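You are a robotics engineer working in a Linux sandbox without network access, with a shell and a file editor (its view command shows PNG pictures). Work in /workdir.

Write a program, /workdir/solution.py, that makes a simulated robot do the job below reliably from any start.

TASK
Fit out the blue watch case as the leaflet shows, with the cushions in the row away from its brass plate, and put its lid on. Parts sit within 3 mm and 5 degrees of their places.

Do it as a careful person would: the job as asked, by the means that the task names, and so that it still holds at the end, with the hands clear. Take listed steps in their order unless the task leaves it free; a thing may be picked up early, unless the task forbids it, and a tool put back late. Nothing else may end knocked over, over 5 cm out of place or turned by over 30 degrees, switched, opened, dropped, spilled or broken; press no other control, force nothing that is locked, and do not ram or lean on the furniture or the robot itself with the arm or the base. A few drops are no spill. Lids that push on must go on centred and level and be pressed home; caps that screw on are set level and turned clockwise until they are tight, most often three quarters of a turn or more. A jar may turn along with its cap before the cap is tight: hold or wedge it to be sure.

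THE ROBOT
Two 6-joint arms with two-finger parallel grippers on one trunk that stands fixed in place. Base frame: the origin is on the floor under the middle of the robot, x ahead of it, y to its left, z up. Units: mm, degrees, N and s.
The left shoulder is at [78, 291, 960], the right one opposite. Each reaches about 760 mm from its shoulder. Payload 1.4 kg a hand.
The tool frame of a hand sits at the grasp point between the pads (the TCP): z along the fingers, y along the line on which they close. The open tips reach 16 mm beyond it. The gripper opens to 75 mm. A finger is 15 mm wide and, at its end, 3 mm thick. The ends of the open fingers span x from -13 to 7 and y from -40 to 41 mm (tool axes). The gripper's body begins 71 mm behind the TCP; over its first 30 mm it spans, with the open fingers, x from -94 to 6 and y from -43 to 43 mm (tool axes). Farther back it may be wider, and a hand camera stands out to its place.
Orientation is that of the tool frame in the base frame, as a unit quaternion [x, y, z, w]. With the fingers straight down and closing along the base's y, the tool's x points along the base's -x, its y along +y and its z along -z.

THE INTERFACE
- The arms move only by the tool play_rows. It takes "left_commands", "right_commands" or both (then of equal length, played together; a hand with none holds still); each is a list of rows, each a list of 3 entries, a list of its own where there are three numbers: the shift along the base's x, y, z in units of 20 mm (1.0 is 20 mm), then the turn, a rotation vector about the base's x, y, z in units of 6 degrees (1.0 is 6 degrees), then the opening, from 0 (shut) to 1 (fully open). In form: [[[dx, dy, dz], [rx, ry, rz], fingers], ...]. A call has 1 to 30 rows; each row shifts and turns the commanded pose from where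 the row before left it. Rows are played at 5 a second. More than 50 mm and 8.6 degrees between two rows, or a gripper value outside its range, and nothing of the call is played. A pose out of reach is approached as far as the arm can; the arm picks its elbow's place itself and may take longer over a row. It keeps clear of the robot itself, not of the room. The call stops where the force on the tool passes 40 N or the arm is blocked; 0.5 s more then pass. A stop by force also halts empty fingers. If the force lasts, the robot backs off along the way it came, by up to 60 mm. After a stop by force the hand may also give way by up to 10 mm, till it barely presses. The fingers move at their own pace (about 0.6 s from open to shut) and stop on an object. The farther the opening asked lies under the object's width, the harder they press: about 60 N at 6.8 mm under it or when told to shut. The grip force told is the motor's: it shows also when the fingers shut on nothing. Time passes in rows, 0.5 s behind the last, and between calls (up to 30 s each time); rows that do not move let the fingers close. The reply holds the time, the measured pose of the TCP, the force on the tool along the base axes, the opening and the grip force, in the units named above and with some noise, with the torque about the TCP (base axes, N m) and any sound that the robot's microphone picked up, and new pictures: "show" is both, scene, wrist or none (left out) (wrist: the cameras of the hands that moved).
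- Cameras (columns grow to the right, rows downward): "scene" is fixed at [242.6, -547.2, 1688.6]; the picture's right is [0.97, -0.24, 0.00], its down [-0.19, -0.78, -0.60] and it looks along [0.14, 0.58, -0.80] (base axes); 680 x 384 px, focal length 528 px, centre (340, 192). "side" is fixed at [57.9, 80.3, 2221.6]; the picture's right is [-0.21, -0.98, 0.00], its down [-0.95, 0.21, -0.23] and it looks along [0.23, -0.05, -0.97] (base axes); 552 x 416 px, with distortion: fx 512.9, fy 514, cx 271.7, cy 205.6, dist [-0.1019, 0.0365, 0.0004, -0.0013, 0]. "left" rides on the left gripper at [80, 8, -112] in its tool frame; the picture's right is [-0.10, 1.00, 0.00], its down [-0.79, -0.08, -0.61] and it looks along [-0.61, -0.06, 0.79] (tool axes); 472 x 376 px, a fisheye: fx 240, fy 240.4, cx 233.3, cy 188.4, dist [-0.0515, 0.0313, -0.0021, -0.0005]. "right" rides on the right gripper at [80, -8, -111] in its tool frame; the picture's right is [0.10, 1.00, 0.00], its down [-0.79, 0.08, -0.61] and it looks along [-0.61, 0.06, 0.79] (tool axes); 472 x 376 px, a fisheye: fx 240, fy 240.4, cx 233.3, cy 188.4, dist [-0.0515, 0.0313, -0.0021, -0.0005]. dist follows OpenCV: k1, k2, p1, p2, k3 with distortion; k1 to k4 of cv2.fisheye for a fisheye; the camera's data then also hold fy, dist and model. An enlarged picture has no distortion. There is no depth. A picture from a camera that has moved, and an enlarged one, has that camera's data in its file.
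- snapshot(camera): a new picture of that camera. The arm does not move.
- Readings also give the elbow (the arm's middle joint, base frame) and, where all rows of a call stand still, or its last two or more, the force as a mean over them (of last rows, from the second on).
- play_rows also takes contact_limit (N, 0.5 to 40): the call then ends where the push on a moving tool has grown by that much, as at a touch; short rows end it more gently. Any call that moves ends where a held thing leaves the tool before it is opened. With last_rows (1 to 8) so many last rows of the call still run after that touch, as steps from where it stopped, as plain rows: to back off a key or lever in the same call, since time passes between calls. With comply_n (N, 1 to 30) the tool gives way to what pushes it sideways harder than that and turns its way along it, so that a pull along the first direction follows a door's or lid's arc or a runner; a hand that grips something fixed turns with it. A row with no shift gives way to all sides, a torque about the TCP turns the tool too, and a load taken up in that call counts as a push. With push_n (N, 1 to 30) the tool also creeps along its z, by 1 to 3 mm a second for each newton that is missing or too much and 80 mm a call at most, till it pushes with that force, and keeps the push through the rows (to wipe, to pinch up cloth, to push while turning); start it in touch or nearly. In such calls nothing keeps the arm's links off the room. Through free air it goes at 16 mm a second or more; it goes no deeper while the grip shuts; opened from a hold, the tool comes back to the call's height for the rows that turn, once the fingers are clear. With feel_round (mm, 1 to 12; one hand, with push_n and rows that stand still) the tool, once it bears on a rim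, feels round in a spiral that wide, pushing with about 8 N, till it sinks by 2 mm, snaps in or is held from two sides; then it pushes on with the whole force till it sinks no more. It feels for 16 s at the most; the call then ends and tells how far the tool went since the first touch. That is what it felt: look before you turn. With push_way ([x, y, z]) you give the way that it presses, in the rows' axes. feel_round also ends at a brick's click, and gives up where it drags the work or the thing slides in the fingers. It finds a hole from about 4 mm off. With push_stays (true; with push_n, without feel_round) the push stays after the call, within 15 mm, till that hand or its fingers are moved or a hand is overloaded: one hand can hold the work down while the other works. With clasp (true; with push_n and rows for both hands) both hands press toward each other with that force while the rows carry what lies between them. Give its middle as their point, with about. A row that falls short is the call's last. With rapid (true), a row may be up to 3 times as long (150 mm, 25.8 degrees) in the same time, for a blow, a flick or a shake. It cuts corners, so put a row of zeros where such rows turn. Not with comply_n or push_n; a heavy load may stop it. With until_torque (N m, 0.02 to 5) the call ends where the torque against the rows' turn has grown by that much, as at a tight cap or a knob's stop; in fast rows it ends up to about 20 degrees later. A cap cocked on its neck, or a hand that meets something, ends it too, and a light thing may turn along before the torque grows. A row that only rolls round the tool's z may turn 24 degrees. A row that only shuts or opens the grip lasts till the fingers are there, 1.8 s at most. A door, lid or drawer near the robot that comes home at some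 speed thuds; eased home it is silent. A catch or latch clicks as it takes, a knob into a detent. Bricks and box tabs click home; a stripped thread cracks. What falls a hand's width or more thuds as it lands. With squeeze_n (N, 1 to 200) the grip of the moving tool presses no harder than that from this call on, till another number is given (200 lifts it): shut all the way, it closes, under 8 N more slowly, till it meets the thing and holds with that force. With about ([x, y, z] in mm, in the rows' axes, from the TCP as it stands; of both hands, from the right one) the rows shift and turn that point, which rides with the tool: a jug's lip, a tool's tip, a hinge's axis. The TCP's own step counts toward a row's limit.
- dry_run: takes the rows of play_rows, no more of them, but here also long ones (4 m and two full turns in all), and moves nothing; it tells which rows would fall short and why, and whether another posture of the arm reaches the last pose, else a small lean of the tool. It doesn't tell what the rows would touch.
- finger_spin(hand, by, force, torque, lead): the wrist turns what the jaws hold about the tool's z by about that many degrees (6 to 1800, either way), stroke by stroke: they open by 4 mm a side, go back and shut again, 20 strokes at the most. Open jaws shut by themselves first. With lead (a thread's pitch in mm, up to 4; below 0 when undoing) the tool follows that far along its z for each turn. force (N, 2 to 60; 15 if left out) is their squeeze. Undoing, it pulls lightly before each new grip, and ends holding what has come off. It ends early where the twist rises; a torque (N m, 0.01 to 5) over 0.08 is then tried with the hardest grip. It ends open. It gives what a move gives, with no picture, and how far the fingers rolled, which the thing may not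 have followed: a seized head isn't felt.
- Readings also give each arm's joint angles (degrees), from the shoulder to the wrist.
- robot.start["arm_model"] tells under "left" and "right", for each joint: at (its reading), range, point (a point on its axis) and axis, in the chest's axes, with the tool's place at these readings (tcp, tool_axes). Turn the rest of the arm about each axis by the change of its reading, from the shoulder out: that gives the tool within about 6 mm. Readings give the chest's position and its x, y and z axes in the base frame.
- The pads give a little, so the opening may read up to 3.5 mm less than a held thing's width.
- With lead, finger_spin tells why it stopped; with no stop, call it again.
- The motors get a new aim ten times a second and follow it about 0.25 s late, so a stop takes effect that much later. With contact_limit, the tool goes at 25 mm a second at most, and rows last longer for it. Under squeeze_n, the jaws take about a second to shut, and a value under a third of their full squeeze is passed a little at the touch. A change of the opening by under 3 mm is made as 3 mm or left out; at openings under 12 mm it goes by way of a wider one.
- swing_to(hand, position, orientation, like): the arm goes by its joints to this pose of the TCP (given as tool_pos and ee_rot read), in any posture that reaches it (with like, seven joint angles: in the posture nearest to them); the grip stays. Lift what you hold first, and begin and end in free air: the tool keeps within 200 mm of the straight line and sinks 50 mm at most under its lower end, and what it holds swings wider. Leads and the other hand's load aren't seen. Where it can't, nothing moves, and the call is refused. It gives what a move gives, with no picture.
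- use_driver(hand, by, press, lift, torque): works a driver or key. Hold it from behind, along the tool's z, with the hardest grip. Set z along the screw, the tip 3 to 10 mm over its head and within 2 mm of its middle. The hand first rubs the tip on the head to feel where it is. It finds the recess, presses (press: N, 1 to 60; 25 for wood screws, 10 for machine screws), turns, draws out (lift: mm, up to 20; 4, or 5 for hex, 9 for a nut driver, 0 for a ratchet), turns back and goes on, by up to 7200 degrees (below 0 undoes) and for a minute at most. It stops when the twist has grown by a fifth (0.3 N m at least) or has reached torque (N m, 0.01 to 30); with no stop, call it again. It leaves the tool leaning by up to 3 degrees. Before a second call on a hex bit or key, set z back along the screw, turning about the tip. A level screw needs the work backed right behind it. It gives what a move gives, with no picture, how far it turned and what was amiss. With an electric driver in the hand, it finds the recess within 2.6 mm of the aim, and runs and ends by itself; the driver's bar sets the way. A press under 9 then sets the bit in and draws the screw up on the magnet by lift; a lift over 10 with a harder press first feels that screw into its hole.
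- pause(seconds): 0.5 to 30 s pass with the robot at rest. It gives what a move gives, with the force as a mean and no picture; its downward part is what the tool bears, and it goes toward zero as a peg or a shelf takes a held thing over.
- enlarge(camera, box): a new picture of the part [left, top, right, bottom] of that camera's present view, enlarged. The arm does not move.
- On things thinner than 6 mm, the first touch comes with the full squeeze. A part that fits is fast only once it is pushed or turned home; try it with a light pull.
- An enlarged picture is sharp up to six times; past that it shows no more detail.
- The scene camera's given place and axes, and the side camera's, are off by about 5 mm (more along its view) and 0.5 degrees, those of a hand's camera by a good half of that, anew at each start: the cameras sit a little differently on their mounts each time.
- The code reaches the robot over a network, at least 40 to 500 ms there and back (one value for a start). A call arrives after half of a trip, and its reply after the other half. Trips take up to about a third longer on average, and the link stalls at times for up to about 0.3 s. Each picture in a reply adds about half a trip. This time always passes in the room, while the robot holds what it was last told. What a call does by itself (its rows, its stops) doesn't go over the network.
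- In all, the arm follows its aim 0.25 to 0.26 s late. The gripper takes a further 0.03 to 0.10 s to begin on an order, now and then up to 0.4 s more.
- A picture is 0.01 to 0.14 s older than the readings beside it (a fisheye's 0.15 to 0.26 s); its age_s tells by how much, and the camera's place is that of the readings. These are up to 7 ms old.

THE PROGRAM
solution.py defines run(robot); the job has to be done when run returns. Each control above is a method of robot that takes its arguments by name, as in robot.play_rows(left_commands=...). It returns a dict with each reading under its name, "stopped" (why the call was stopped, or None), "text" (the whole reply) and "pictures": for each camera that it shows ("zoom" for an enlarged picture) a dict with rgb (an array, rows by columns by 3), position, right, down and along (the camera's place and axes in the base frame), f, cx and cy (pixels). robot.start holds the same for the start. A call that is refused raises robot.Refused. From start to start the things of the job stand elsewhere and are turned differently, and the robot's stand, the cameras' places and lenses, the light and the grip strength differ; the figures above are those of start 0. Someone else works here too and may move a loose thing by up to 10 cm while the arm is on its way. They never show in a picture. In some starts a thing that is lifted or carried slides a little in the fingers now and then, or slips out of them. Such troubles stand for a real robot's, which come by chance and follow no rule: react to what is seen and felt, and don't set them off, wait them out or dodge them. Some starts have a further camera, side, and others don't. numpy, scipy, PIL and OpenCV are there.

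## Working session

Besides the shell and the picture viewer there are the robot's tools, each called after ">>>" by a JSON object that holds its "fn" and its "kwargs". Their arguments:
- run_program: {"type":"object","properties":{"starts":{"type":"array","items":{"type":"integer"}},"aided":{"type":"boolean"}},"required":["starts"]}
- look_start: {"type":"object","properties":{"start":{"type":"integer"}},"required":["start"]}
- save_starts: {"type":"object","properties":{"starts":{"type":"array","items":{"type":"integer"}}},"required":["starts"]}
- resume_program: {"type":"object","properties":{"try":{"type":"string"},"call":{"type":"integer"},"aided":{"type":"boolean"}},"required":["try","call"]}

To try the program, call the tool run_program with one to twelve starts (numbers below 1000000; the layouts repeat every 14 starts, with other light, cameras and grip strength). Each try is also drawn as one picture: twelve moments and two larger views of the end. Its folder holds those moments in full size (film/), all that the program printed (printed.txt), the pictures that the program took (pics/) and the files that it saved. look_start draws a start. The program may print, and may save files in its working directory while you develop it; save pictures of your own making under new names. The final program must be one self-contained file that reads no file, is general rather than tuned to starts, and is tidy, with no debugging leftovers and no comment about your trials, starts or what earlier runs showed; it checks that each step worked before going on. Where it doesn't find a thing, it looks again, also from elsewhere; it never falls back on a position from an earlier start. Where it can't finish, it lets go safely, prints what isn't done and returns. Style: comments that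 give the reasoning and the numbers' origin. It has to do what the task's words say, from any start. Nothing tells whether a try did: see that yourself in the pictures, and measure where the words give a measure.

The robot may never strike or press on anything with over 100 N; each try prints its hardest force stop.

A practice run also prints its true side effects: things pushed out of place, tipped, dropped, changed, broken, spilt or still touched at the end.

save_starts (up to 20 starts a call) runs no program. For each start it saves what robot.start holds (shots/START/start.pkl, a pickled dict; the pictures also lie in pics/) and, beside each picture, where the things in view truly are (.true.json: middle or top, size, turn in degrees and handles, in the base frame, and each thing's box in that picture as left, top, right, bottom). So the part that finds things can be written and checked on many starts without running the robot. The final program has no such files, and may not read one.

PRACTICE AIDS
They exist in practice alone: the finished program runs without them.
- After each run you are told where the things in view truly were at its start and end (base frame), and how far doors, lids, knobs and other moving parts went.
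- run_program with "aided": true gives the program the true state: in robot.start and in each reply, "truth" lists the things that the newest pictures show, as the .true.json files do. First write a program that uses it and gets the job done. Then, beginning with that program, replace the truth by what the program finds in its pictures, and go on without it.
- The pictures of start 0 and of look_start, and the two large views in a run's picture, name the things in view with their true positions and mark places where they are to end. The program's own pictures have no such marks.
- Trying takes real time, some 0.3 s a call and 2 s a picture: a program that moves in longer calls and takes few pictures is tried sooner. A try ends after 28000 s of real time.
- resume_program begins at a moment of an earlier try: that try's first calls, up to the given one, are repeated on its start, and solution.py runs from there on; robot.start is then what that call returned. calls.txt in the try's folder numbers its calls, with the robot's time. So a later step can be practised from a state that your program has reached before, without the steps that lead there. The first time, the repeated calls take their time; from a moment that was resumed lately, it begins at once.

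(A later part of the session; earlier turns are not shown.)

```bash
cd /workdir && cat src/kin.py src/vis.py src/world.py
```

```text
from geo import *
# ------------------------------------------------------------------------------------------------
# The arm's geometry, as robot.start["arm_model"] gives it for both arms
# ------------------------------------------------------------------------------------------------

PIVOT = {'left': np.array([60.0, 300.0, 960.0]), 'right': np.array([60.0, -300.0, 960.0])}
SHOULDER, UPPER_ARM, FOREARM, KNUCKLE = 20.0, 264.0, 252.25, 74.0
WRIST = np.array([-44.0, 0.0, -166.3])      # where the last two axes cross, in the tool's axes


def hand_axes(heading, lean):
    """Fingers down and leaning forward, toward heading, about the line on which they close."""
    return rot([0, 0, heading]) @ rot([0, -lean, 0]) @ np.diag([-1.0, 1.0, -1.0])


def posture(side, T):
    """For tool poses: a point on each joint's axis, the axes, and the reach that is left (mm)."""
    wrist, z = apply(T, WRIST), T[..., :3, 2]
    out = unit((wrist - PIVOT[side]) * [1, 1, 0])
    across = np.cross(UP, out)
    link = unit(z - across * dot(z, across)[..., None])
    knuckle, shoulder = wrist - KNUCKLE * link, PIVOT[side] + SHOULDER * out
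    span = knuckle - shoulder
    bend = np.arccos(np.clip((dot(span, span) - UPPER_ARM ** 2 - FOREARM ** 2) / (2 * UPPER_ARM * FOREARM), -1, 1))
    lift = (np.arctan2(dot(span, out), span[..., 2])
            - np.arctan2(FOREARM * np.sin(bend), UPPER_ARM + FOREARM * np.cos(bend)))
    elbow = shoulder + UPPER_ARM * (np.sin(lift)[..., None] * out + np.cos(lift)[..., None] * UP)
    swivel = np.cross(across, link)
    elbow_angle = np.degrees(bend) + 13.8       # the forearm is cranked by this much
    pitch = wrap(np.degrees(np.arctan2(dot(link, out), link[..., 2]) - lift) - elbow_angle)
    roll = np.degrees(np.arctan2(dot(np.cross(swivel, T[..., :3, 0]), z), dot(swivel, T[..., :3, 0])))
    # A degree to a joint's end counts like 3 mm to the stretched arm.
    spare = np.min([UPPER_ARM + FOREARM - norm(span), 3 * (88 - abs(pitch)), 3 * (118 - abs(roll)),
                    3 * (165 - elbow_angle)], 0)
    return (PIVOT[side], shoulder, elbow, knuckle, wrist, wrist), (UP, across, across, across, swivel, z), spare
from shapes import *
# ------------------------------------------------------------------------------------------------
# Seeing: the edges of the shapes are matched to colour steps in a hand camera's picture
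# ------------------------------------------------------------------------------------------------

# Colours are compared as logarithms, so that exposure and colour cast drop out of a step. The
# features are brightness and two hues; hue counts for more, as shadows change brightness.
TO_FEATURES = np.array([[1 / 3, 1 / 3, 1 / 3], [1.2, 0, -1.2], [-1.0, 2.0, -1.0]], np.float32).T
LIT = 0.3       # faces whose normal points up by more than this count as level
DARK = 12.0     # added before the logarithm, or the grain would swamp the hue of dark pixels


def features(rgb):
    return np.log(np.asarray(rgb, np.float32) + DARK) @ TO_FEATURES


def expected_colour(paint, normals):
    """The light comes from above: upright faces are less than half as bright as level ones."""
    shade = np.where(normals[:, 2] > LIT, 1.0, 0.46)
    return features(np.array(list(COLOURS.values()))[paint] * shade[:, None])


def sample(image, uv):
    uv = np.asarray(uv, np.float32)
    return cv2.remap(image, uv[..., 0], uv[..., 1], cv2.INTER_LINEAR, borderMode=cv2.BORDER_REPLICATE)


def camera_pose(data):
    axes = np.array([data['right'], data['down'], data['along']]).T
    return pose(data['position'], Rotation.from_matrix(axes).as_matrix())


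class Picture:
    """A fisheye picture, and the hand whose camera took it."""

    def __init__(self, data, hand):
        self.hand = hand
        self.rgb = np.asarray(data['rgb'], np.float32)
        self.size = np.array(self.rgb.shape[1::-1])
        self.focal = np.array([data['f'], data['fy']])
        self.middle = np.array([data['cx'], data['cy']]) - 0.5      # counted from the first pixel's middle
        self.lens = np.r_[data['dist'][::-1], 1]

    @property
    def camera(self):
        return self.hand.T @ self.hand.mount

    def pixels(self, points):
        """Where points of the base frame show, and whether they are in the picture at all."""
        local = apply(inv(self.camera), points)
        off = norm(local[..., :2]) + 1e-9
        angle = np.arctan2(off, local[..., 2])
        uv = self.middle + self.focal * local[..., :2] * (angle * np.polyval(self.lens, angle ** 2) / off)[..., None]
        in_circle = angle < 1.0     # the lens's image circle ends at about 60 degrees
        return uv, in_circle & (uv > 3).all(-1) & (uv < self.size - 4).all(-1)

    def rays(self, uv):
        xy = (uv - self.middle) / self.focal
        angle = radius = norm(xy) + 1e-9
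        for _ in range(6):
            angle = radius / np.polyval(self.lens, angle ** 2)
        return np.c_[xy * (np.sin(angle) / radius)[:, None], np.cos(angle)] @ self.camera[:3, :3].T


def cast(eye, rays, bodies):
    """What each ray meets first: how far off, which body (-1 for none), its paint and its normal."""
    depth = (TABLE_Z + MAT - 0.01 - eye[2]) / np.minimum(rays[:, 2], -1e-3)
    owner, paint, normal = np.full(len(rays), -1), np.zeros(len(rays), int), np.tile(UP, (len(rays), 1))
    for index, body in enumerate(bodies):
        T = body.T
        origin, ways = apply(inv(T), eye), rays @ T[:3, :3]
        for solid in body.shape.solids:
            to = solid.centre - origin
            tangent = to @ to - solid.radius ** 2
            near = np.flatnonzero(ways @ to > (np.sqrt(tangent) if tangent > 0 else -np.inf))
            if not len(near):
                continue
            rate = ways[near] @ solid.planes[:, :3].T
            t = -(solid.planes[:, :3] @ origin + solid.planes[:, 3]) / np.where(abs(rate) < 1e-9, 1e-9, rate)
            entries = np.where(rate <= -1e-9, t, -np.inf)
            enter, leave = entries.max(1), np.where(rate > -1e-9, t, np.inf).min(1)
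            hit = (enter < leave) & (enter > 0) & (enter < depth[near])
            found = near[hit]
            depth[found], owner[found], paint[found] = enter[hit], index, solid.paint
            normal[found] = solid.planes[entries[hit].argmax(1), :3] @ T[:3, :3].T
    return depth, owner, paint, normal


def edge_points(picture, body):
    """Points on those edges of a body that could show, with their directions and how crisp they are."""
    edges, T = body.shape.edges, body.T
    eye = apply(inv(T), picture.camera[:3, 3])
    facing = np.einsum('ekj,ej->ek', edges[:, 2:], eye - edges[:, 0]) > 0
    outline = facing[:, 0] != facing[:, 1]
    crease = dot(edges[:, 2], edges[:, 3]) < 0.75
    lit = edges[:, 2:] @ T[2, :3] > LIT         # on a rounded face the light fades about here
    chosen = outline | facing.all(1) & (crease | (lit[:, 0] != lit[:, 1]))
    a, b = edges[chosen, 0], edges[chosen, 1]
    length = np.arccos(np.clip(dot(unit(a - eye), unit(b - eye)), -1, 1)) * picture.focal[0]
    ends = np.cumsum(length)
    at = np.arange(1.0, ends[-1], np.clip(ends[-1] / 80, 2.5, 5))       # every few pixels
    which = np.searchsorted(ends, at)
    X = b[which] + ((ends[which] - at) / length[which])[:, None] * (a - b)[which]
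    return apply(T, X), unit(b - a)[which] @ T[:3, :3].T, np.where(outline | crease, 1, 0.3)[chosen][which]


class Lines:
    """Short search lines across the visible edges of the matched bodies."""

    def __init__(self, picture, bodies, matched):
        self.picture = picture
        parts = [edge_points(picture, body) for body in matched]
        owner = np.repeat([bodies.index(body) for body in matched], [len(part[0]) for part in parts])
        X, way, crisp = map(np.concatenate, zip(*parts))
        X[:, 2] = np.where(abs(X[:, 2] - TABLE_Z) < MAT, TABLE_Z + MAT, X[:, 2])
        uv, inside = picture.pixels(X)
        owner, X, way, crisp, uv = (each[inside] for each in (owner, X, way, crisp, uv))
        slope = np.stack([picture.pixels(X + 0.05 * axis)[0] - uv for axis in np.eye(3)], 2) / 0.05
        along = unit(np.einsum('nij,nj->ni', slope, way))
        across = along[:, ::-1] * [1, -1]

        # Five rays for each point: is it hidden, what lies on its two sides, is another edge close by?
        eye, offsets = picture.camera[:3, 3], np.array([-2.4, -0.4, 0, 0.4, 2.4])
        spots = uv[:, None] + offsets[:, None] * across[:, None]
        depth, met, paint, normal = cast(eye, picture.rays(spots.reshape(-1, 2)), bodies)
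        depth, met = depth.reshape(-1, 5), met.reshape(-1, 5)
        colour = expected_colour(paint, normal).reshape(-1, 5, 3)
        own = norm(colour[:, 3] - colour[:, 1])
        other = norm(colour[:, 0] - colour[:, 1]) + norm(colour[:, 4] - colour[:, 3])
        keep = ((depth[:, 2] > norm(X - eye) - 0.4) & (met[:, [1, 3]] == owner[:, None]).any(1)
                & (own > 0.12) & (norm(colour[:, 4] - colour[:, 0]) > 0.12))
        self.owner, self.X, self.uv = owner[keep], X[keep], uv[keep]
        self.along, self.across = along[keep], across[keep]
        self.colour, self.bare = colour[keep][:, [0, 4]], met[keep][:, [0, 4]] < 0
        self.gradient = np.einsum('ni,nij->nj', across, slope)[keep]
        self.clean = (crisp * np.minimum(own / 0.5, 1) / (1 + (2.0 * other / (own + 0.1)) ** 2))[keep]

    def jacobian(self, T):
        """Pixels across each edge for a twist of its points about the origin of T."""
        return np.c_[self.gradient, np.cross(self.X - T[:3, 3], self.gradient) * np.pi / 180]

    def scan(self, reach):
        """Score each pixel along the lines: does the colour step there as it should at that edge?"""
        self.reach = int(reach) + 2
        steps = np.arange(-self.reach - 3, self.reach + 4.0)
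        spots = self.uv[:, None] + steps[:, None] * self.across[:, None]
        rgb = np.mean([sample(self.picture.rgb, spots + k * self.along[:, None]) for k in (-1.6, -0.8, 0, 0.8, 1.6)], 0)
        step = gaussian_filter1d(features(rgb), 1.0, axis=1, order=1)[:, 3:-3] * 3.3
        size = norm(step)
        self.score = np.zeros(size.shape)
        for ground in ('mat', 'wood', 'paper'):     # what no shape covers is one of these
            sides = np.where(self.bare[..., None], features(COLOURS[ground]), self.colour)
            wanted = sides[:, 1] - sides[:, 0]
            along = np.maximum(dot(step, unit(wanted)[:, None]), 0)
            full = np.clip(0.45 * norm(wanted), 0.12, 0.4)[:, None]
            self.score = np.maximum(self.score, along / (size + 0.02) * np.minimum(along / full, 1))
        # A step's place is taken from the plain pixel values, in which the blur is symmetric.
        # Where only the hue should step, shadows would mislead, so the hue alone counts.
        wanted = self.colour[:, 1] - self.colour[:, 0]
        hue = dot(gaussian_filter1d(features(rgb)[..., 1:], 1.0, axis=1, order=1), wanted[:, None, 1:])
        by_hue = (abs(wanted[:, :1]) < 0.2) & (norm(wanted[:, 1:])[:, None] > 0.25)
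        plain = np.where(by_hue, abs(hue) * 100, norm(gaussian_filter1d(rgb, 0.8, axis=1, order=1)))
        left, mid, right = plain[:, 2:-4], plain[:, 3:-3], plain[:, 4:-2]
        self.peak = (mid > left) & (mid >= right)
        self.place = steps[3:-3] + np.clip(0.5 * (left - right) / np.minimum(left - 2 * mid + right, -1e-6), -0.5, 0.5)

    def nearest(self, shift, spread):
        """For each line the best step near the given shift: its place and its score."""
        worth = self.peak * self.score * np.exp(-0.5 * ((self.place - shift[:, None]) / spread) ** 2)
        best, rows = worth.argmax(1), np.arange(len(worth))
        return self.place[rows, best], self.score[rows, best] * (worth[rows, best] > 0.02)

    def search(self, J, rng):
        """The unknowns (of unit spread) that put most edges on steps, by sampling ever more narrowly."""
        some = rng.permutation(len(J))[:300]
        score, J = self.score[some], J[some]
        mean = best = np.zeros(J.shape[1])
        cover, starts = np.eye(J.shape[1]) * 1.5, np.arange(len(J)) * score.shape[1]
        for _ in range(6):
            width = np.sqrt(np.mean(dot(J @ cover, J)))
            soft = gaussian_filter1d(score, np.clip(0.2 * width, 0.6, 3.0), axis=1, mode='constant')
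            soft[:, [0, -1]] = 0
            soft /= max(np.percentile(soft.max(1), 80), 1e-3)
            trial = np.vstack([best, rng.multivariate_normal(mean, cover, 200 * J.shape[1])])
            index = np.clip(np.rint(trial @ J.T).astype(int) + self.reach, 0, score.shape[1] - 1)
            merit = soft.ravel()[index + starts].mean(1) - 0.004 * dot(trial, trial)
            elite = trial[np.argsort(-merit)[:25]]
            best, mean = elite[0], elite[:12].mean(0)
            cover = 1.3 * np.cov(elite.T) + 0.03 * cover
        return best
from vis import *
from kin import *
# ------------------------------------------------------------------------------------------------
# The world: one Kalman filter holds where every thing is and how each hand's readings err
# ------------------------------------------------------------------------------------------------


class Node:
    """Something with a pose on its parent. Its unknowns are a twist along the parent's axes."""

    def __init__(self, kind, local=None, parent=None, unknowns=6):
        self.kind, self.shape = kind, SHAPES.get(kind)
        self.local, self.parent = local, parent
        self.unknowns, self.slot = unknowns, slice(0, 0)

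    @property
    def T(self):
        return self.local if self.parent is None else self.parent.T @ self.local

    def line(self):
        """Itself and everything that it rides on."""
        return [self] + (self.parent.line() if self.parent else [])

    def basis(self):
        """The twist along the base's axes that each unknown causes."""
        return np.kron(np.eye(2), self.parent.T[:3, :3]) if self.parent else np.eye(6)

    def correct(self, change):
        self.local = nudged(self.local, change)


class Hand(Node):
    """Where a hand truly is: its reading plus an error that is learnt from its camera's pictures."""

    # Spreads of the error's parts, from the robot's description: a rest that changes from posture to
    # posture, the six joints' zeros, sag in four joints, the camera's mount, the arm's foot.
    REST = np.array([1.2] * 3 + [0.4] * 3)
    SPREADS = np.r_[REST, 0.5, 1, 1, 2, 2, 2, 1, 1, 2, 2, [3] * 3, [1] * 3, [3] * 3]

    def __init__(self, side, read, camera):
        super().__init__(side, read, unknowns=len(self.SPREADS))
        self.mount, self.error = inv(read) @ camera, np.zeros(self.unknowns)
        self.jaws = Node('jaws', np.eye(4), self)
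        self.fingers = [Node(kind, np.eye(4), self.jaws, 0) for kind in ('finger -', 'finger +')]
        self.palm = Node('palm', np.eye(4), self.jaws, 0)
        self.set_reading(read)

    def effects(self, read):
        """For readings: the twist of the tool that each unknown causes."""
        points, axes = (np.stack(np.broadcast_arrays(*each), -2) for each in posture(self.kind, read)[:2])
        joints = np.concatenate([np.cross(axes, read[..., None, :3, 3] - points) * np.pi / 180, axes], -1)
        load = dot(np.cross(apply(read, np.array([[-44, 0, -110]])) - points, -UP), axes) / 300     # the hand's weight
        mount = np.swapaxes(np.kron(np.eye(2), read[..., :3, :3]), -1, -2)
        shifts = np.broadcast_to(np.eye(6), mount.shape)
        parts = [shifts, joints, (joints * load[..., None])[..., 1:5, :], mount, shifts[..., :3, :]]
        return np.swapaxes(np.concatenate(parts, -2), -1, -2)

    def set_reading(self, read):
        self.read, self.effect = read, self.effects(read)
        self.correct(0)

    def set_gap(self, gap):
        self.gap = gap
        for finger, side in zip(self.fingers, both(1)):
            finger.local = pose([0, side * gap / 2, 0])

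    def basis(self):
        return self.effect

    def correct(self, change):
        self.error = self.error + change
        self.local = nudged(self.read, self.effect @ self.error)

    def reading_for(self, jaws, rounds=3):
        """What the arm has to read for its jaws to be at those poses."""
        read = wanted = jaws @ inv(self.jaws.local)
        for _ in range(rounds):
            read = nudged(wanted, -self.effects(read) @ self.error)
        return read

    def spare(self, jaws):
        """The reach that is left at those poses of the jaws. Only near cases are worked out exactly."""
        spare = posture(self.kind, jaws)[2]
        near = (spare > -20) & (spare < 60)
        if near.any():
            spare[near] = posture(self.kind, self.reading_for(jaws[near], 1))[2]
        return spare


class World:
    def __init__(self, hands, things):
        self.hands, self.things = hands, things
        self.nodes = hands + [hand.jaws for hand in hands] + things
        ends = np.cumsum([node.unknowns for node in self.nodes])
        for node, end in zip(self.nodes, ends):
            node.slot = slice(end - node.unknowns, end)
        self.cover = np.eye(ends[-1]) * 1e-4
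        for hand in hands:
            self.loosen(hand, Hand.SPREADS)
            self.loosen(hand.jaws, [3] * 3 + [0.3] * 3)     # the camera sits this far off its given place
        self.rng = np.random.default_rng(0)

    def known(self):
        return [thing for thing in self.things if all(node.local is not None for node in thing.line())]

    def family(self, node):
        """The node and the things that ride on it."""
        return [thing for thing in self.known() if node in thing.line()]

    def bodies(self, hand):
        return self.known() + hand.fingers + [hand.palm]

    def loosen(self, node, spreads):
        self.cover[node.slot, node.slot] += np.diag(np.square(spreads))

    def set(self, thing, T, parent, spreads):
        """Put a thing at a pose, on a new parent, and forget what was known of it."""
        thing.parent, thing.local = parent, T if parent is None else inv(parent.T) @ T
        self.cover[thing.slot] = self.cover[:, thing.slot] = 0
        self.loosen(thing, np.maximum(spreads, 0.01))

    def tie(self, thing, picture):
        """A thing that was placed by a picture shares that hand's error, sliding on the table along its ray."""
        hand, at = picture.hand, thing.T[:3, 3]
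        ray, effect = at - picture.camera[:3, 3], hand.basis()
        shift = effect[:3] + np.cross(effect[3:].T, at - hand.T[:3, 3]).T * np.pi / 180
        twist = np.vstack([shift - np.outer(ray / ray[2], shift[2]), np.outer(UP, effect[5])])
        link = np.eye(len(self.cover))
        link[thing.slot, hand.slot] = twist
        self.cover = link @ self.cover @ link.T

    def moved(self, hand, read):
        """A new reading. The rest of the hand's error is a new one after some 150 mm of travel."""
        way = twist_to(hand.read, read)
        kept = np.exp(-(norm(way[:3]) + 3 * norm(way[3:])) / 150)
        rest = slice(hand.slot.start, hand.slot.start + 6)
        self.cover[rest] *= kept
        self.cover[:, rest] *= kept
        self.cover[rest, rest] += np.diag((1 - kept ** 2) * Hand.REST ** 2)
        hand.error = hand.error * np.r_[[kept] * 6, np.ones(hand.unknowns - 6)]
        hand.set_reading(read)

    def save(self):
        return self.cover.copy(), [dict(vars(node)) for node in self.nodes]

    def restore(self, saved):
        self.cover = saved[0].copy()
        for node, state in zip(self.nodes, saved[1]):
            vars(node).update(state)

    def jacobian(self, lines, bodies):
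        """Pixels across each line for every unknown: what carries the body, less what carries the camera."""
        J = np.zeros((len(lines.X), len(self.cover)))
        for node in self.nodes:
            sign = np.array([node in body.line() for body in bodies])[lines.owner] - 1.0 * (node is lines.picture.hand)
            if sign.any():
                J[:, node.slot] = sign[:, None] * lines.jacobian(node.T) @ node.basis()
        return J

    def fit(self, picture, matched):
        """Bring the edges of these bodies onto the picture; the filter shares out the corrections."""
        bodies, root = self.bodies(picture.hand), np.linalg.cholesky(self.cover)
        total, information, narrowing = np.zeros(len(root)), np.eye(len(root)), 1.0
        for stage in range(4):
            lines = Lines(picture, bodies, matched)
            if len(lines.X) < 8:
                break
            J = self.jacobian(lines, bodies) @ root
            width = narrowing * np.percentile(norm(J), 80)
            if stage < 2 and width > 1.0:
                # Too unsure to take the nearest steps: search the six ways in which it is most unsure.
                lines.scan(min(3 * width, 50))
                ways = np.linalg.svd(J, full_matrices=False)[2][:6].T * narrowing
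                step = ways @ lines.search(J @ ways, self.rng)
                narrowing = 0.25
            else:
                lines.scan(4)
                step, information = self.refine(lines, bodies, J, -total)
                narrowing = 0.0
            total += step
            for node in self.nodes:
                if node.local is not None:
                    node.correct((root @ step)[node.slot])
            if narrowing == 0 and abs(J @ step).max() < 0.7:
                break
        self.cover = root @ np.linalg.solve(information, root.T)

    @staticmethod
    def refine(lines, bodies, J, prior):
        """Robust least squares. A body that mostly misses its steps is not there, and gets no say."""
        step = np.zeros(len(prior))
        trust = np.array([0.2 if body.unknowns == 0 else 1.0 for body in bodies])   # the fingers' shape is rough
        for spread in (2.0, 1.5, 1.2, 1.2):
            place, score = lines.nearest(J @ step, spread)
            weight = score * lines.clean / (1 + ((place - J @ step) / (0.5 * spread)) ** 2)
            held, offered = (np.bincount(lines.owner, w, len(bodies)) for w in (weight, lines.clean))
            # Errors along one body's edges are alike, so more than 80 points tell no more.
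            say = trust * np.clip(held / (offered + 1e-9) / 0.3, 0, 1) ** 2 / (1 + held / 80)
            weight *= say[lines.owner] / 0.5 ** 2       # a step is placed to half a pixel
            information = J.T @ (J * weight[:, None]) + np.eye(len(prior))
            step = np.linalg.solve(information, J.T @ (weight * place) + prior)
        return step, information

    def match(self, picture, matched):
        """The share of these bodies' visible edge points that lie on fitting steps, and their number."""
        lines = Lines(picture, self.bodies(picture.hand), matched)
        if len(lines.X) < 8:
            return 0.0, 0.0
        lines.scan(2)
        place, score = lines.nearest(np.zeros(len(lines.X)), 1.2)
        return np.average((score > 0.25) & (abs(place) < 1.2), weights=lines.clean), lines.clean.sum()
```

```bash
cd /workdir && cat src/find.py src/plan.py
```

```text
from world import *
# ------------------------------------------------------------------------------------------------
# Finding a thing whose place is unknown: colour proposes places, the edges decide
# ------------------------------------------------------------------------------------------------

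CELL = 3.0      # mm, of the plan view
PLAN = np.stack(np.meshgrid(np.arange(150, 960, CELL), np.arange(-560, 720, CELL), indexing='ij'), 2)
SYMMETRY = {'pad': 90, 'coffer': 90, 'holder': 360}     # the others look alike after half a turn
FOUND = 0.65    # share of fitting edges; a right pose gives about 0.8, a wrong one under 0.5


def on_plan(picture, image, height):
    """An image laid out on the level plane at that height above the table."""
    uv, inside = picture.pixels(np.dstack([PLAN, np.full(PLAN.shape[:2], TABLE_Z + height)]))
    return sample(image, uv), inside


class Colours:
    """A picture's colours, balanced on the cutting mat, and which of its pixels show the hand."""

    def __init__(self, picture):
        self.picture, hand = picture, picture.hand
        uv = np.stack(np.meshgrid(*map(np.arange, picture.size // 2)), 2) * 2.0
        owner = cast(picture.camera[:3, 3], picture.rays(uv.reshape(-1, 2)), hand.fingers + [hand.palm])[1]
        self.free = cv2.resize((owner < 0).reshape(uv.shape[:2]).astype(np.float32), tuple(picture.size))
        smooth = cv2.GaussianBlur(picture.rgb, (0, 0), 0.7)
        seen, inside = on_plan(picture, np.dstack([smooth, self.free]), 0)
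        table = seen[inside & (seen[..., 3] > 0.5) & (PLAN[..., 0] > 280) & (PLAN[..., 0] < 700), :3]
        mat = np.array(COLOURS['mat'], float)
        for _ in range(8):      # the commonest colour near the mat's
            weight = np.exp(-0.5 * norm((features(table) - features(mat)) / [0.25, 0.12, 0.06]) ** 2)
            mat = (weight @ table + mat) / (weight.sum() + 1)
        self.features = features(smooth * (COLOURS['mat'] / mat))
        ground = sum(np.exp(-0.5 * norm((self.features - features(COLOURS[paint])) / spread) ** 2)
                     for paint, spread in (('mat', [0.3, 0.06, 0.04]), ('wood', [0.3, 0.12, 0.08])))
        seen, inside = on_plan(picture, np.dstack([ground, self.free]), 0)
        self.ground = (inside & (seen > [0.4, 0.5]).all(2)).astype(np.float32)

    def likeness(self, paint, seen=None):
        """From 0 to 1: could the pixels show that paint, in shade or light, in glare or blurred with the mat?"""
        seen = self.features if seen is None else seen
        top = np.array(COLOURS[PAINTS[paint]], float)
        misses = [norm((seen - look) / np.r_[0.25, [0.07 + 0.2 * norm(look[1:])] * 2])
                  for look in features([0.46 * top, 0.7 * top, top, top + 50, 0.6 * top + 35])]
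        return np.exp(-0.5 * np.min(misses, 0) ** 2).astype(np.float32)

    def shown(self, family):
        """The share of these things that lies in the picture and is not behind the hand."""
        spread = np.array(corners(*[(0.1, 0.3, 0.5, 0.7, 0.9)] * 3))
        points = [apply(thing.T, thing.shape.low + spread * (thing.shape.high - thing.shape.low)) for thing in family]
        uv, inside = self.picture.pixels(np.array(points))
        return np.mean(sample(self.free, uv) * inside)

    def agreement(self, world, family):
        """How well the pixels that these things should cover have their colours."""
        picture, bodies = self.picture, world.bodies(self.picture.hand)
        uv = picture.pixels(np.vstack([apply(thing.T, thing.shape.points) for thing in family]))[0]
        uv = world.rng.uniform(*np.clip([uv.min(0), uv.max(0)], 0, picture.size - 1), (500, 2))
        _, owner, paint, _ = cast(picture.camera[:3, 3], picture.rays(uv), bodies)
        own = np.isin(owner, [bodies.index(thing) for thing in family])
        seen = sample(self.features, uv[None])[0]
        return sum(self.likeness(p, seen[own & (paint == p)]).sum() for p in set(paint[own])) / (own.sum() + 1)


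def proposals(colours, family, turns):
    """Likely places (x, y, yaw) of a family that now stands at the origin, by its colours from above."""
    points = np.vstack([apply(thing.T, thing.shape.points) for thing in family])
    half = int(norm(points[:, :2]).max() / CELL) + 6
    grid = np.stack(np.meshgrid(*[np.arange(-3 * half - 1, 3 * half + 2) * CELL / 3] * 2, indexing='ij'), 2)
    eye = UP * 20000
    spots = np.dstack([grid, np.full(grid.shape[:2], TABLE_Z + 20)]).reshape(-1, 3)
    paints = cast(eye, unit(spots - eye), family)[2].reshape(grid.shape[:2])
    window = maximum_filter(paints > 0, 29)
    contrast, filled = np.zeros((2, len(turns)) + PLAN.shape[:2], np.float32)

    def matched(plan, kernel, yaw):
        turned = cv2.warpAffine(kernel, cv2.getRotationMatrix2D((3 * half + 1,) * 2, yaw, 1), kernel.shape)
        coarse = cv2.resize(turned, (2 * half + 1,) * 2, interpolation=cv2.INTER_AREA) * 9
        return cv2.filter2D(plan, -1, coarse, borderType=cv2.BORDER_CONSTANT)

    for paint in np.unique(paints[paints > 0]):
        # A painted solid is seen with its sides, so it is looked for somewhat under its top.
        highest = max((apply(thing.T, solid.points)[:, 2] for thing in family for solid in thing.shape.solids
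                       if solid.paint == paint), key=np.max)
        plan, inside = on_plan(colours.picture, np.dstack([colours.likeness(paint), colours.free]),
                               0.7 * highest.max() + 0.3 * highest.min() - TABLE_Z)
        plan = np.where(inside & (plan[..., 1] > 0.5), plan[..., 0], 0.2)     # what is hidden may be either
        painted = paints == paint
        around = window & ~maximum_filter(painted, 9)
        for k, yaw in enumerate(turns):
            filled[k] += matched(plan, painted / np.count_nonzero(paints), yaw)
            if PAINTS[paint] != 'grey':     # which is too like the mat to stand out
                contrast[k] += matched(plan, painted / painted.sum() - around / around.sum(), yaw)
    score = contrast * filled ** 2
    best = score.max(0) * (cv2.blur(colours.ground, (2 * half + 15,) * 2) > 0.15)      # on the table only
    peaks = np.argwhere((best == maximum_filter(best, 11)) & (best > max(0.02, 0.15 * best.max())))
    return [(*PLAN[i, j], turns[score[:, i, j].argmax()]) for i, j in sorted(peaks, key=lambda at: -best[tuple(at)])]


def level(shift, turn):
    """Spreads for a thing that rests on something level."""
    return np.array([shift, shift, 0.1, 0.1, 0.1, turn])


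def find(world, colours, thing):
    """Look for a thing all over the picture, and enter it if it is there."""
    picture, period = colours.picture, SYMMETRY.get(thing.kind, 180)
    before = world.save()
    taken = [other.T[:2, 3] for other in world.known() if other.kind == thing.kind]
    thing.parent, thing.local = None, pose(UP * TABLE_Z)
    family = world.family(thing)
    small = thing.shape.high[:2].max() < 40
    places = [place for place in proposals(colours, family, range(0, period, 10))
              if all(norm(place[:2] - other) > 20 for other in taken)]
    best, state = FOUND, before
    for x, y, yaw in places[:8]:
        # The colours tell little about a small thing's turn, or which way round the holder stands.
        for turn in range(0, period, 45 if small else 180):
            world.restore(before)
            world.set(thing, pose([x, y, TABLE_Z], yaw=yaw + turn), None, level(5, 12) if small else level(7, 4))
            world.tie(thing, picture)
            if colours.shown(family) < 0.7:
                continue
            world.fit(picture, family)
            share, count = world.match(picture, family)
            if share > best and count > (15 if small else 50) and colours.agreement(world, family) > 0.35:
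                best, state = share, world.save()
        if state is not before:
            break
    world.restore(state)
    return state is not before
from find import *
# ------------------------------------------------------------------------------------------------
# Planning: which hand takes a thing how, and where it puts it
# ------------------------------------------------------------------------------------------------

# The leaflet's steps, in the case's axes: the brass plate is on the side of -y.
CELLS = (-90, -30, 30, 90)
SEATS = ([('long divider', pose([0, 0, FLOOR]))]
         + [('short divider', pose([x, 0, FLOOR], yaw=90)) for x in (-PITCH, 0, PITCH)]
         + [('cushion', pose([x, 30, FLOOR])) for x in CELLS]
         + [('roll', pose([CELLS[0] + x, -30, FLOOR])) for x in (-18.6, 18.6, 0)]
         + [('pad', pose([CELLS[1], -30, FLOOR])), ('coffer', pose([CELLS[3], -30, FLOOR])),
            ('lid', pose([0, 0, SHELL]))])

ALONG_X, ALONG_Y = (0, 180), (90, 270)      # headings; the jaws close across them
ASKEW_X, ASKEW_Y = (-22, 22, 158, 202), (68, 112, 248, 292)     # the closing jaws turn the thing square
ROUGH = 3           # a hold of this cost only serves to fetch a thing from the end of the arm's reach
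# Where the fingertips go on each kind: x, y, z, the headings, the width between the pads, a cost.
HOLDS = {
    'long divider': [(x, 0, 15.5, ALONG_X, 4, abs(x) / 60) for x in (-90, -72, -45, -15, 15, 45, 72, 90)],
    'short divider': [(x, 0, 15.5, ALONG_X, 4, abs(x) / 60) for x in (-40, -25, 25, 40)],
    'cushion': [(0, 0, 26, ALONG_Y, 44, 0), (0, 0, 26, ALONG_X, 54.5, 0.5),
                (0, 0, 26, ASKEW_Y, 54, ROUGH), (0, 0, 26, ASKEW_X, 60, ROUGH)],
    'roll': [(0, 0, 25, ALONG_Y, 17.5, 0), (0, 0, 25, ALONG_X, 55, 0.5), (0, 0, 25, ASKEW_Y, 25, ROUGH)],
    'pad': [(0, 0, 26, ALONG_X + ALONG_Y, 55, 0)],
    'coffer': [(0, 0, 17, ALONG_X + ALONG_Y, 55, 0)],
    'lid': [(x, 0, 42, ALONG_X, 16, abs(x) / 10) for x in (-10, 0, 10)]
           + [(x, 0, 40, ALONG_X + ASKEW_X, 22, ROUGH) for x in both(22)],
    'case': [(x, y, 20, ALONG_X, 8.5, abs(x) / 90) for x in CELLS for y in both(62.2)]
            + [(x, y, 20, ALONG_Y, 8.5, 1) for x in both(122.2) for y in both(30)],
}
LEANS = (-10, 0, 10, 20, 28, 35, 42, 48, 54, 60, 66)
TIP = 16.0          # from the TCP to the fingertips
PLAY = 8.0          # the jaws open this much wider than a thing, on each side
HOVER = 45.0        # a hand looks from this far above where it grips or lets go

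# The leaflet leans back behind the case; this is the room that it may take, with y away from the robot.
LEAFLET = Shape(Solid(prism([(95, 0), (300, 0), (300, 250), (220, 250)], both(170)) @ rot([0, 0, -90]), 'paper'))


class Grips:
    """All ways to hold a kind: the jaws' poses in its axes, their widths and costs."""

    def __init__(self, kind):
        rows = [(pose([x, y, z], hand_axes(heading, lean)) @ pose([0, 0, -TIP]), width, cost < ROUGH,
                 cost + ((lean - 12) / 22) ** 2)       # a little lean shows both the thing and its place best
                for x, y, z, headings, width, cost in HOLDS[kind] for heading in headings for lean in LEANS]
        self.local, self.width, self.seating, self.cost = map(np.array, zip(*rows))
        if kind in ('cushion', 'roll'):     # they have play along the case's x, so the jaws must centre them that way
            self.seating &= abs(self.local[:, 0, 1]) > 0.5


GRIPS = {kind: Grips(kind) for kind in HOLDS}


def opening(width):
    return min(width + 2 * PLAY, 75.0)


def hand_points(gap):
    """Points on the hand in the tool's axes. Those on its body and camera lie 6 mm outside them."""
    stations = np.vstack([np.linspace(*FINGER[:2], 9), np.linspace(*FINGER[1:], 7)[1:]])
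    fingers = [(x, side * (gap / 2 + y), z) for z, x0, x1, y0, y1 in stations
               for x in (x0, x1) for y in (y0, y1) for side in both(1)]
    body = corners((-100, -60, -20, 16), (-62, -31, 0, 31, 62), (-58, -105))
    camera = corners((62, 80, 98), (-26, -9, 9, 26), (-94, -112, -130))
    return np.array(fingers + body + camera)


def outline(shape):
    """Points every 10 mm round a shape's footprint, a little above its foot."""
    low, high = shape.low, shape.high
    xs, ys = (np.linspace(low[k], high[k], int((high[k] - low[k]) / 10) + 2) for k in (0, 1))
    return np.array(corners(xs, ys[[0, -1]], (8, 20)) + corners(xs[[0, -1]], ys, (8, 20)))


def clearance(points, obstacles, enough=12.0):
    """The least distance of each set of points from the obstacles, as far as it is under enough."""
    flat = points.reshape(-1, 3)
    least = np.full(len(flat), enough)
    for shape, T in obstacles:
        local = apply(inv(T), flat)
        near = np.flatnonzero(((local > shape.low - enough) & (local < shape.high + enough)).all(1))
        for solid in shape.solids if len(near) else ():
            distance = (local[near] @ solid.planes[:, :3].T + solid.planes[:, 3]).max(1)
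            least[near] = np.minimum(least[near], distance)
    return least.reshape(points.shape[:-1]).min(-1)


def reach_cost(hand, jaws, rise=HOVER):
    """Nothing with 35 mm to spare. A nearly stretched arm swings, and has no room for corrections."""
    spare = np.minimum(hand.spare(jaws), hand.spare(raised(jaws, rise)))
    return np.where(spare > 3, (np.maximum(35 - spare, 0) / 12) ** 2, np.inf)


def alike(kind):
    """The turns after which a kind looks the same."""
    return [pose(yaw=yaw) for yaw in range(0, 360, SYMMETRY.get(kind, 180))]


class Move:
    """One carry: a hand holds a thing by a grip, and takes it to a goal (in the case's axes for a seat)."""

    def __init__(self, cost, hand, thing, grip, goal, seat=None):
        grips = GRIPS[thing.kind]
        self.cost, self.hand, self.thing, self.goal, self.seat = cost, hand, thing, goal, seat
        self.local, self.width, self.rough = grips.local[grip], grips.width[grip], not grips.seating[grip]


def cheapest(moves):
    return min(moves, key=lambda move: move.cost)


class Planner:
    def __init__(self, world, case):
        self.world, self.case = world, case
        self.leaflet = (LEAFLET, case.T @ pose(yaw=0 if case.T[0, 1] > 0 else 180))
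        # The table is known to be there wherever things stood at first, and between them.
        feet = np.vstack([apply(thing.T, outline(thing.shape))[:, :2] for thing in world.known()])
        self.table, self.bounds = ConvexHull(feet).equations, (feet.min(0), feet.max(0))

    def obstacles(self, without=()):
        return [(thing.shape, thing.T) for thing in self.world.known() if thing not in without] + [self.leaflet]

    def on_table(self, points, over=0.0):
        return (points[..., :2] @ self.table[:, :2].T + self.table[:, 2]).max((-1, -2)) < over

    @staticmethod
    def room(jaws, gaps, obstacles):
        """The hand's clearance from the table and the obstacles, at each pose and opening."""
        least = np.zeros(len(jaws))
        for gap in set(gaps):
            points = apply(jaws[gaps == gap], hand_points(gap))
            least[gaps == gap] = np.minimum(clearance(points, obstacles), points[..., 2].min(1) - TABLE_Z)
        return least

    def table_cost(self, hand, kind, T, obstacles, usable=True):
        """For each grip, the cost of taking or leaving a thing that rests at T."""
        grips = GRIPS[kind]
        jaws = T[..., None, :, :] @ grips.local
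        cost = np.where(usable, reach_cost(hand, jaws), np.inf)
        open_to = np.broadcast_to([opening(width) for width in grips.width], cost.shape)
        maybe = np.isfinite(cost)
        room = self.room(jaws[maybe], open_to[maybe], obstacles)
        cost[maybe] += np.where(room > 2, np.maximum(6 - room, 0), np.inf)
        return cost

    def drop(self, thing, goal, local, width):
        """How far above a seat the hand must let go, for its fingers to stay off the walls and the other parts."""
        heights = np.arange(0.0, 30)
        jaws = (self.case.T @ pose(np.outer(heights, UP)) @ goal)[:, None] @ local
        gaps = np.broadcast_to(width + (12 if 'divider' in thing.kind else 3), jaws.shape[:2])
        room = self.room(jaws.reshape(-1, 4, 4), gaps.ravel(), self.obstacles([thing])).reshape(gaps.shape)
        return np.where(room[-1] > 0.5, ((room <= 0.5) * (heights + 1)[:, None]).max(0), np.inf)

    def seat_costs(self, thing, seat):
        """The seat's poses that look alike, and for each hand the cost of each of them with each grip."""
        grips = GRIPS[thing.kind]
        goals = np.array([SEATS[seat][1] @ turn for turn in alike(thing.kind)])
        costs = {}
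        for hand in self.world.hands:
            costs[hand] = np.where(grips.seating, reach_cost(hand, (self.case.T @ goals)[:, None] @ grips.local, 60), np.inf)
            for goal, cost in zip(goals, costs[hand]):
                maybe = np.isfinite(cost)
                if maybe.any():
                    drop = self.drop(thing, goal, grips.local[maybe], grips.width[maybe])
                    cost[maybe] += np.where(drop < 22, drop / 8, np.inf) + grips.cost[maybe]
        return goals, costs

    def take_costs(self, thing, without=()):
        obstacles = self.obstacles(without)
        return {hand: self.table_cost(hand, thing.kind, thing.T, obstacles) for hand in self.world.hands}

    def to_seat(self, things, seat):
        """The best first move that brings one of these things to a seat, directly or by way of a free spot."""
        goals, seating = self.seat_costs(things[0], seat)
        taking = {thing: self.take_costs(thing) for thing in things}
        moves = []
        for thing in things:
            for hand, cost in taking[thing].items():
                total = seating[hand] + cost
                goal, grip = np.unravel_index(total.argmin(), total.shape)
                moves.append(Move(total.min(), hand, thing, grip, goals[goal], seat))
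        least = min(cost.min() for cost in seating.values())
        if 'divider' not in things[0].kind and cheapest(moves).cost > least + 3:    # a divider can't stand on its own
            grips = GRIPS[things[0].kind]
            moves += self.to_spot(min(things, key=lambda thing: np.min([*taking[thing].values()] + grips.cost)), seat)
        return cheapest(moves)

    def to_spot(self, thing, seat):
        """For each hand, the best move of a thing to a free spot from which it is easy to seat."""
        seating = {hand: cost.min(0) for hand, cost in self.seat_costs(thing, seat)[1].items()}
        least = np.min([*seating.values()])
        spots, obstacles = self.free_spots(thing), self.obstacles([thing])
        onward = np.min([self.table_cost(hand, thing.kind, spots, obstacles, cost < least + 3) + cost
                         for hand, cost in seating.items()], (0, 2))
        moves = []
        for hand, first in self.take_costs(thing).items():
            first = first + GRIPS[thing.kind].cost
            total = (self.table_cost(hand, thing.kind, spots, obstacles, first < first.min() + 4) + first) / 2
            # Where no spot will do at once, one that is nearer to the robot is a step forward.
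            total += (np.minimum(onward, 15 + spots[:, 0, 3] / 20) + norm(spots[:, :3, 3] - thing.T[:3, 3]) / 400)[:, None] + 2
            if total.size:
                spot, grip = np.unravel_index(total.argmin(), total.shape)
                moves.append(Move(total.min(), hand, thing, grip, spots[spot]))
        return moves

    def make_room(self, thing, others):
        """Moves that take away the one of the other parts that is most in the way of the best grip on a thing."""
        grips = GRIPS[thing.kind]
        cost = np.min([*self.take_costs(thing, others).values()], 0) + grips.cost
        if not others or not np.isfinite(cost).any():
            return []
        points = apply(thing.T @ grips.local[cost.argmin()], hand_points(opening(grips.width[cost.argmin()])))
        other = min(others, key=lambda other: clearance(points, [(other.shape, other.T)]))
        return self.to_spot(other, [kind for kind, _ in SEATS].index(other.kind))

    def free_spots(self, thing):
        """Level poses on the table, anywhere and close by, with 15 mm of room round the thing."""
        rng = self.world.rng
        places = np.vstack([rng.uniform(*self.bounds, (3000, 2)), rng.normal(thing.T[:2, 3], 60, (1000, 2))])
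        yaws = np.r_[rng.uniform(0, 360, 3000), rng.normal(yaw_of(thing.T), 30, 1000)]
        spots = rng.permutation(pose(np.c_[places, np.full(4000, TABLE_Z)], yaw=yaws))
        spots = spots[self.on_table(apply(spots, 0.6 * thing.shape.points))]
        return spots[clearance(apply(spots, outline(thing.shape)), self.obstacles([thing]), 20) >= 15][:400]

    def case_cost(self, poses, seats):
        """How awkward the remaining seats are to reach, for each pose of the case."""
        total = np.zeros(len(poses))
        for seat in seats:
            kind, place = SEATS[seat]
            grips, costs = GRIPS[kind], []
            loose = [thing for thing in self.world.known() if thing.kind == kind and thing.parent is not self.case]
            for hand in self.world.hands:
                cost = np.where(grips.seating, grips.cost, np.inf)
                if 'divider' in kind:       # these go in as they were taken from the holder
                    cost += self.table_cost(hand, kind, loose[0].T, self.obstacles())
                usable = np.flatnonzero(cost < 6)
                for turn in alike(kind) if 'divider' in kind else alike(kind)[:1]:
                    jaws = (poses @ place @ turn)[:, None] @ grips.local[usable]
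                    costs.append((reach_cost(hand, jaws, 60) + cost[usable]).min(1, initial=np.inf))
            total += np.minimum(np.min(costs, 0), 60 if seat == seats[0] else 15)
        return total

    def shift_case(self, seats):
        """The best slide of the case for the remaining seats; its cost is what it gains, with a minus sign."""
        case, rng = self.case, self.world.rng
        others, rim = self.obstacles(self.world.family(case)), outline(case.shape)
        twists = rng.normal(size=(3000, 6)) * [1, 1, 0, 0, 0, 0.3] * rng.choice([15, 40, 90], (3000, 1))
        keep_off = min(clearance(apply(case.T, rim), others), 8)
        for share in (1, 0.75, 0.5, 0.25):
            points = apply(nudged(case.T, share * twists), rim)
            twists = twists[self.on_table(points, 10) & (clearance(points, others) >= (8 if share == 1 else keep_off - 1))]
        twists = np.vstack([np.zeros(6), twists[:200]])
        poses = nudged(case.T, twists)
        cost = self.case_cost(poses, seats) + (norm(twists[:, :3]) + 3 * abs(twists[:, 5])) / 40
        moves = []
        for index in np.argsort(cost)[:10]:
            for hand in self.world.hands:
                total = (self.table_cost(hand, 'case', case.T, self.obstacles())
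                         + self.table_cost(hand, 'case', poses[index], others) + GRIPS['case'].cost)
                moves.append(Move(cost[index] - cost[0] + total.min() / 3, hand, case, total.argmin(), poses[index]))
        return cheapest(moves)
```

```bash
cd /workdir && cat devwrap.py src/devwrap.py 2>/dev/null; cat build.py rep.py ut.py dv.py src/dv.py 2>/dev/null; ls; ls runs | tail -30
```

```text
# ---- development only
import pickle, time, os, sys, traceback, glob
np.set_printoptions(precision=1, suppress=True, linewidth=200)
_LOG = open('dbg.txt', 'a', buffering=1)
class _Robot:
    def __init__(s, robot, n=0):
        s.r, s.n, s.start, s.Refused, s.t = robot, n, robot.start, robot.Refused, robot.start.get('t', 0); s.calls = []; s.last = robot.start
    def __getattr__(s, name):
        if name.startswith('__'): raise AttributeError(name)
        def call(**kw):
            s.n += 1
            r = getattr(s.r, name)(**kw)
            s.t = r.get('t', s.t)
            if name != 'snapshot': s.last = r
            s.calls.append((s.n, name, kw, {k: v for k, v in r.items() if k != 'pictures'}))
            if r.get('stopped'): dbg('STOPPED', r['stopped'])
            for line in r.get('text', '').split('\n'):
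                if 'sound' in line.lower() or 'heard' in line.lower(): dbg('SOUND', line)
            return r
        return call
    def __reduce__(s): return (_get_robot, ())
def _get_robot(): return _R
def dbg(*a):
    print(f'{_R.n:4d} {_R.t:6.1f}', *[round(float(x), 2) if isinstance(x, (float, np.floating)) else tuple(round(float(y), 2) for y in x) if isinstance(x, tuple) else x for x in a], file=_LOG)
def dbg_force(arm):
    return np.array(_R.last.get(arm.side + '_mean force', _R.last[arm.side + '_ft_force']))
def dbg_move(m):
    dbg('=== MOVE', m.thing.kind, m.hand.kind, 'lean', round(np.degrees(np.arccos(-m.local[2, 2]))), 'seat', m.seat, 'cost', m.cost, 'from', m.thing.T[:3, 3], 'to', m.goal[:3, 3], 'wall', round(time.time() - _T0))
def dbg_look(job, arm):
    W, pic = job.world, job.picture
    im = cv2.resize(pic.rgb[..., ::-1].astype(np.uint8), None, fx=2, fy=2, interpolation=cv2.INTER_CUBIC)
    B = W.bodies(pic.hand); L = Lines(pic, B, B[:-1])
    if len(L.uv):
        L.scan(3); pl, w = L.nearest(np.zeros(len(L.uv)), 1.5)
        for uv, p, ww in zip(L.uv, pl, w):
            c = (0, 255, 0) if ww > 0.25 and abs(p) < 0.6 else (0, 255, 255) if ww > 0.25 and abs(p) < 1.2 else (0, 0, 255)
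            cv2.circle(im, tuple(np.rint(((uv + .5) * 2 - .5) * 16).astype(int)), 14, c, -1, cv2.LINE_AA, 4)
    cv2.imwrite(f'o{_R.n:04d}.jpg', im, [1, 88])
def dbg_checkpoint(job, tag=''):
    keep = job.__dict__.pop('picture', None), job.__dict__.pop('colours', None)
    shapes = [(n, n.shape) for n in job.world.nodes + [f for h in job.world.hands for f in h.fingers + [h.palm]]]
    for n, _ in shapes: n.shape = None
    with open(f'ck{_R.n:04d}.pkl', 'wb') as f: _Pickler(f).dump(job)
    for n, s in shapes: n.shape = s
    job.picture, job.colours = keep
    pickle.dump(_R.calls, open('calls.pkl', 'wb'))
    dbg('checkpoint', tag)
    if STOP_AFTER is not None and len(job.seated) >= STOP_AFTER: raise SystemExit
class _Pickler(pickle.Pickler):
    def persistent_id(s, o):
        if isinstance(o, type) and globals().get(o.__name__) is o and o.__module__ == Job.__module__: return o.__name__
        if isinstance(o, _Robot): return '_R'
class _Unpickler(pickle.Unpickler):
    def persistent_load(s, name): return globals()[name]
def run(robot):
    global _R, _T0
    _R, _T0 = _Robot(robot), time.time()
    try:
        if RESUME:
            _R.n = int(RESUME[-8:-4]); job = _Unpickler(open(RESUME, 'rb')).load()
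            for n in job.world.nodes + [f for h in job.world.hands for f in h.fingers + [h.palm]]: n.shape = SHAPES.get(n.kind)
        else:
            job = Job(_R)
        job.run()
    except SystemExit:
        pass
    except BaseException:
        dbg(traceback.format_exc()); print(traceback.format_exc()[-600:])
    dbg('END wall', round(time.time() - _T0))
    pickle.dump(_R.calls, open('calls.pkl', 'wb'))
"""build.py final | build.py dev [stop=N] [resume=path]"""
import sys, re
mods = ['geo', 'shapes', 'kin', 'vis', 'world', 'find', 'plan', 'arm', 'job']
parts = [re.sub(r'^from \w+ import \*\n', '', open(f'/workdir/src/{m}.py').read(), flags=re.M).strip('\n') for m in mods]
text = '\n\n\n'.join(parts) + '\n'
opt = dict(a.split('=') for a in sys.argv[2:])
if sys.argv[1] == 'final':
    text = re.sub(r'^ *dbg\w*\(.*\n', '', text, flags=re.M)
else:
    text += f"\nSTOP_AFTER = {opt.get('stop')}\nRESUME = {('/workdir/' + opt['resume']) if 'resume' in opt else None!r}\n" + open('/workdir/devwrap.py').read()
compile(text, 'solution.py', 'exec')
open('/workdir/solution.py', 'w').write(text)
print(len(text.split('\n')), 'lines')
import sys,re,glob
for d in sorted(glob.glob(f'/workdir/runs/{sys.argv[1]}*')):
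    print('#####',d.split('/')[-1])
    for l in open(d+'/dbg.txt'):
        if len(sys.argv)<3 or re.search(sys.argv[2],l): print(re.sub(r' +',' ',l.rstrip())[:190])
import numpy as np, cv2
def mont(ims, cols):
    h=max(i.shape[0] for i in ims); w=max(i.shape[1] for i in ims)
    rows=(len(ims)+cols-1)//cols
    M=np.zeros((rows*h,cols*w,3),np.uint8)
    for k,i in enumerate(ims):
        if i.ndim==2: i=cv2.cvtColor(i,cv2.COLOR_GRAY2BGR)
        M[(k//cols)*h:(k//cols)*h+i.shape[0],(k%cols)*w:(k%cols)*w+i.shape[1]]=i
    return M
if __name__=='__main__':
    import sys
    out,cols,scale=sys.argv[1],int(sys.argv[2]),float(sys.argv[3])
    ims=[]
    for f in sys.argv[4:]:
        im=cv2.resize(cv2.imread(f),None,fx=scale,fy=scale,interpolation=cv2.INTER_CUBIC if scale>1 else cv2.INTER_AREA)
        cv2.putText(im,f.split('/')[-1][:-4],(3,14),0,0.5,(0,255,255),1)
        ims.append(im)
    cv2.imwrite(out,mont(ims,cols))
import sys; sys.path.insert(0,'/workdir/src')
import pickle, json, glob, time
from plan import *
from ut import mont
np.set_printoptions(precision=2, suppress=True, linewidth=200)
def draw(W,pic,matched=None,scale=2,r=None):
    im=cv2.resize(pic.rgb[...,::-1].astype(np.uint8),None,fx=scale,fy=scale,interpolation=cv2.INTER_CUBIC)
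    B=W.bodies(pic.hand); L=Lines(pic,B,matched or B[:-1])
    if len(L.uv):
        L.scan(3); pl,w=L.nearest(np.zeros(len(L.uv)),1.5)
        for uv,p,ww in zip(L.uv,pl,w):
            c=(0,255,0) if ww>0.25 and abs(p)<0.6 else (0,255,255) if ww>0.25 and abs(p)<1.2 else (0,0,255)
            cv2.circle(im,tuple(np.rint(((uv+.5)*scale-.5)*16).astype(int)),int(16*r if r else 7*scale),c,-1,cv2.LINE_AA,4)
    return im
def toolT(l,h): return pose(l[h+'_tool_pos'],Rotation.from_quat(l[h+'_ee_rot']).as_matrix())
KIND={'watch case':'case','long divider':'long divider','short divider':'short divider','watch cushion':'cushion','ring roll':'roll','cufflink pad':'pad','stud coffer':'coffer','case lid':'lid','divider holder':'holder'}
def truth(s):
    seen={}
    for k in (s%14,s%14+14):
      for f in glob.glob(f'/workdir/shots/{k}/pics/*.true.json'):
        for t in json.load(open(f))['things']:
            if t['name'] in KIND and not any(n==t['name'] and norm(np.array(c)-t['centre'])<5 for n,c in seen): seen[(t['name'],tuple(t['centre']))]=t
    out=[(KIND[t['name']],pose(t['centre'][:2]+[t['foot_top_z'][0]],yaw=t['yaw'])) for k,t in sorted(seen.items())]
    if not any(k=='holder' for k,_ in out):
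        T=[T for k,T in out if k=='long divider'][0]; out.append(('holder',T@pose([0,-48,-8])))
    return out
def mkhands(start):
    H=[Hand(h,toolT(start,h),camera_pose(start['pictures'][h])) for h in ('left','right')]
    for h in H: h.set_gap(start[h.kind+'_finger_gap'])
    return H
ba.py
ba4.pkl
ba4b.pkl
base0.py
build.py
col.pkl
devwrap.py
dv.py
exp1.py
kin_old.py
pics
rep.py
runs
shapes_param.py
shots
solution.py
src
start0
t0.py
t1.py
t10.py
t11.py
t12.py
t13.py
t14.py
t15.py
t16.py
t17.py
t18.py
t19.py
t2.py
t3.py
t4.py
t5.py
t6.py
t7.py
t8.py
t9.py
ut.py
v
views4.pkl
vis_old.py
002_start4
003_start4
004_start0
004_start11
004_start5
004_start9
005_start4
006_start4
008_start4
009_start101
009_start103
009_start105
009_start107
009_start109
009_start111
010_start0
010_start4
010_start5
010_start9
011_start0
011_start5
012_start0
012_start12
012_start4
012_start9
```

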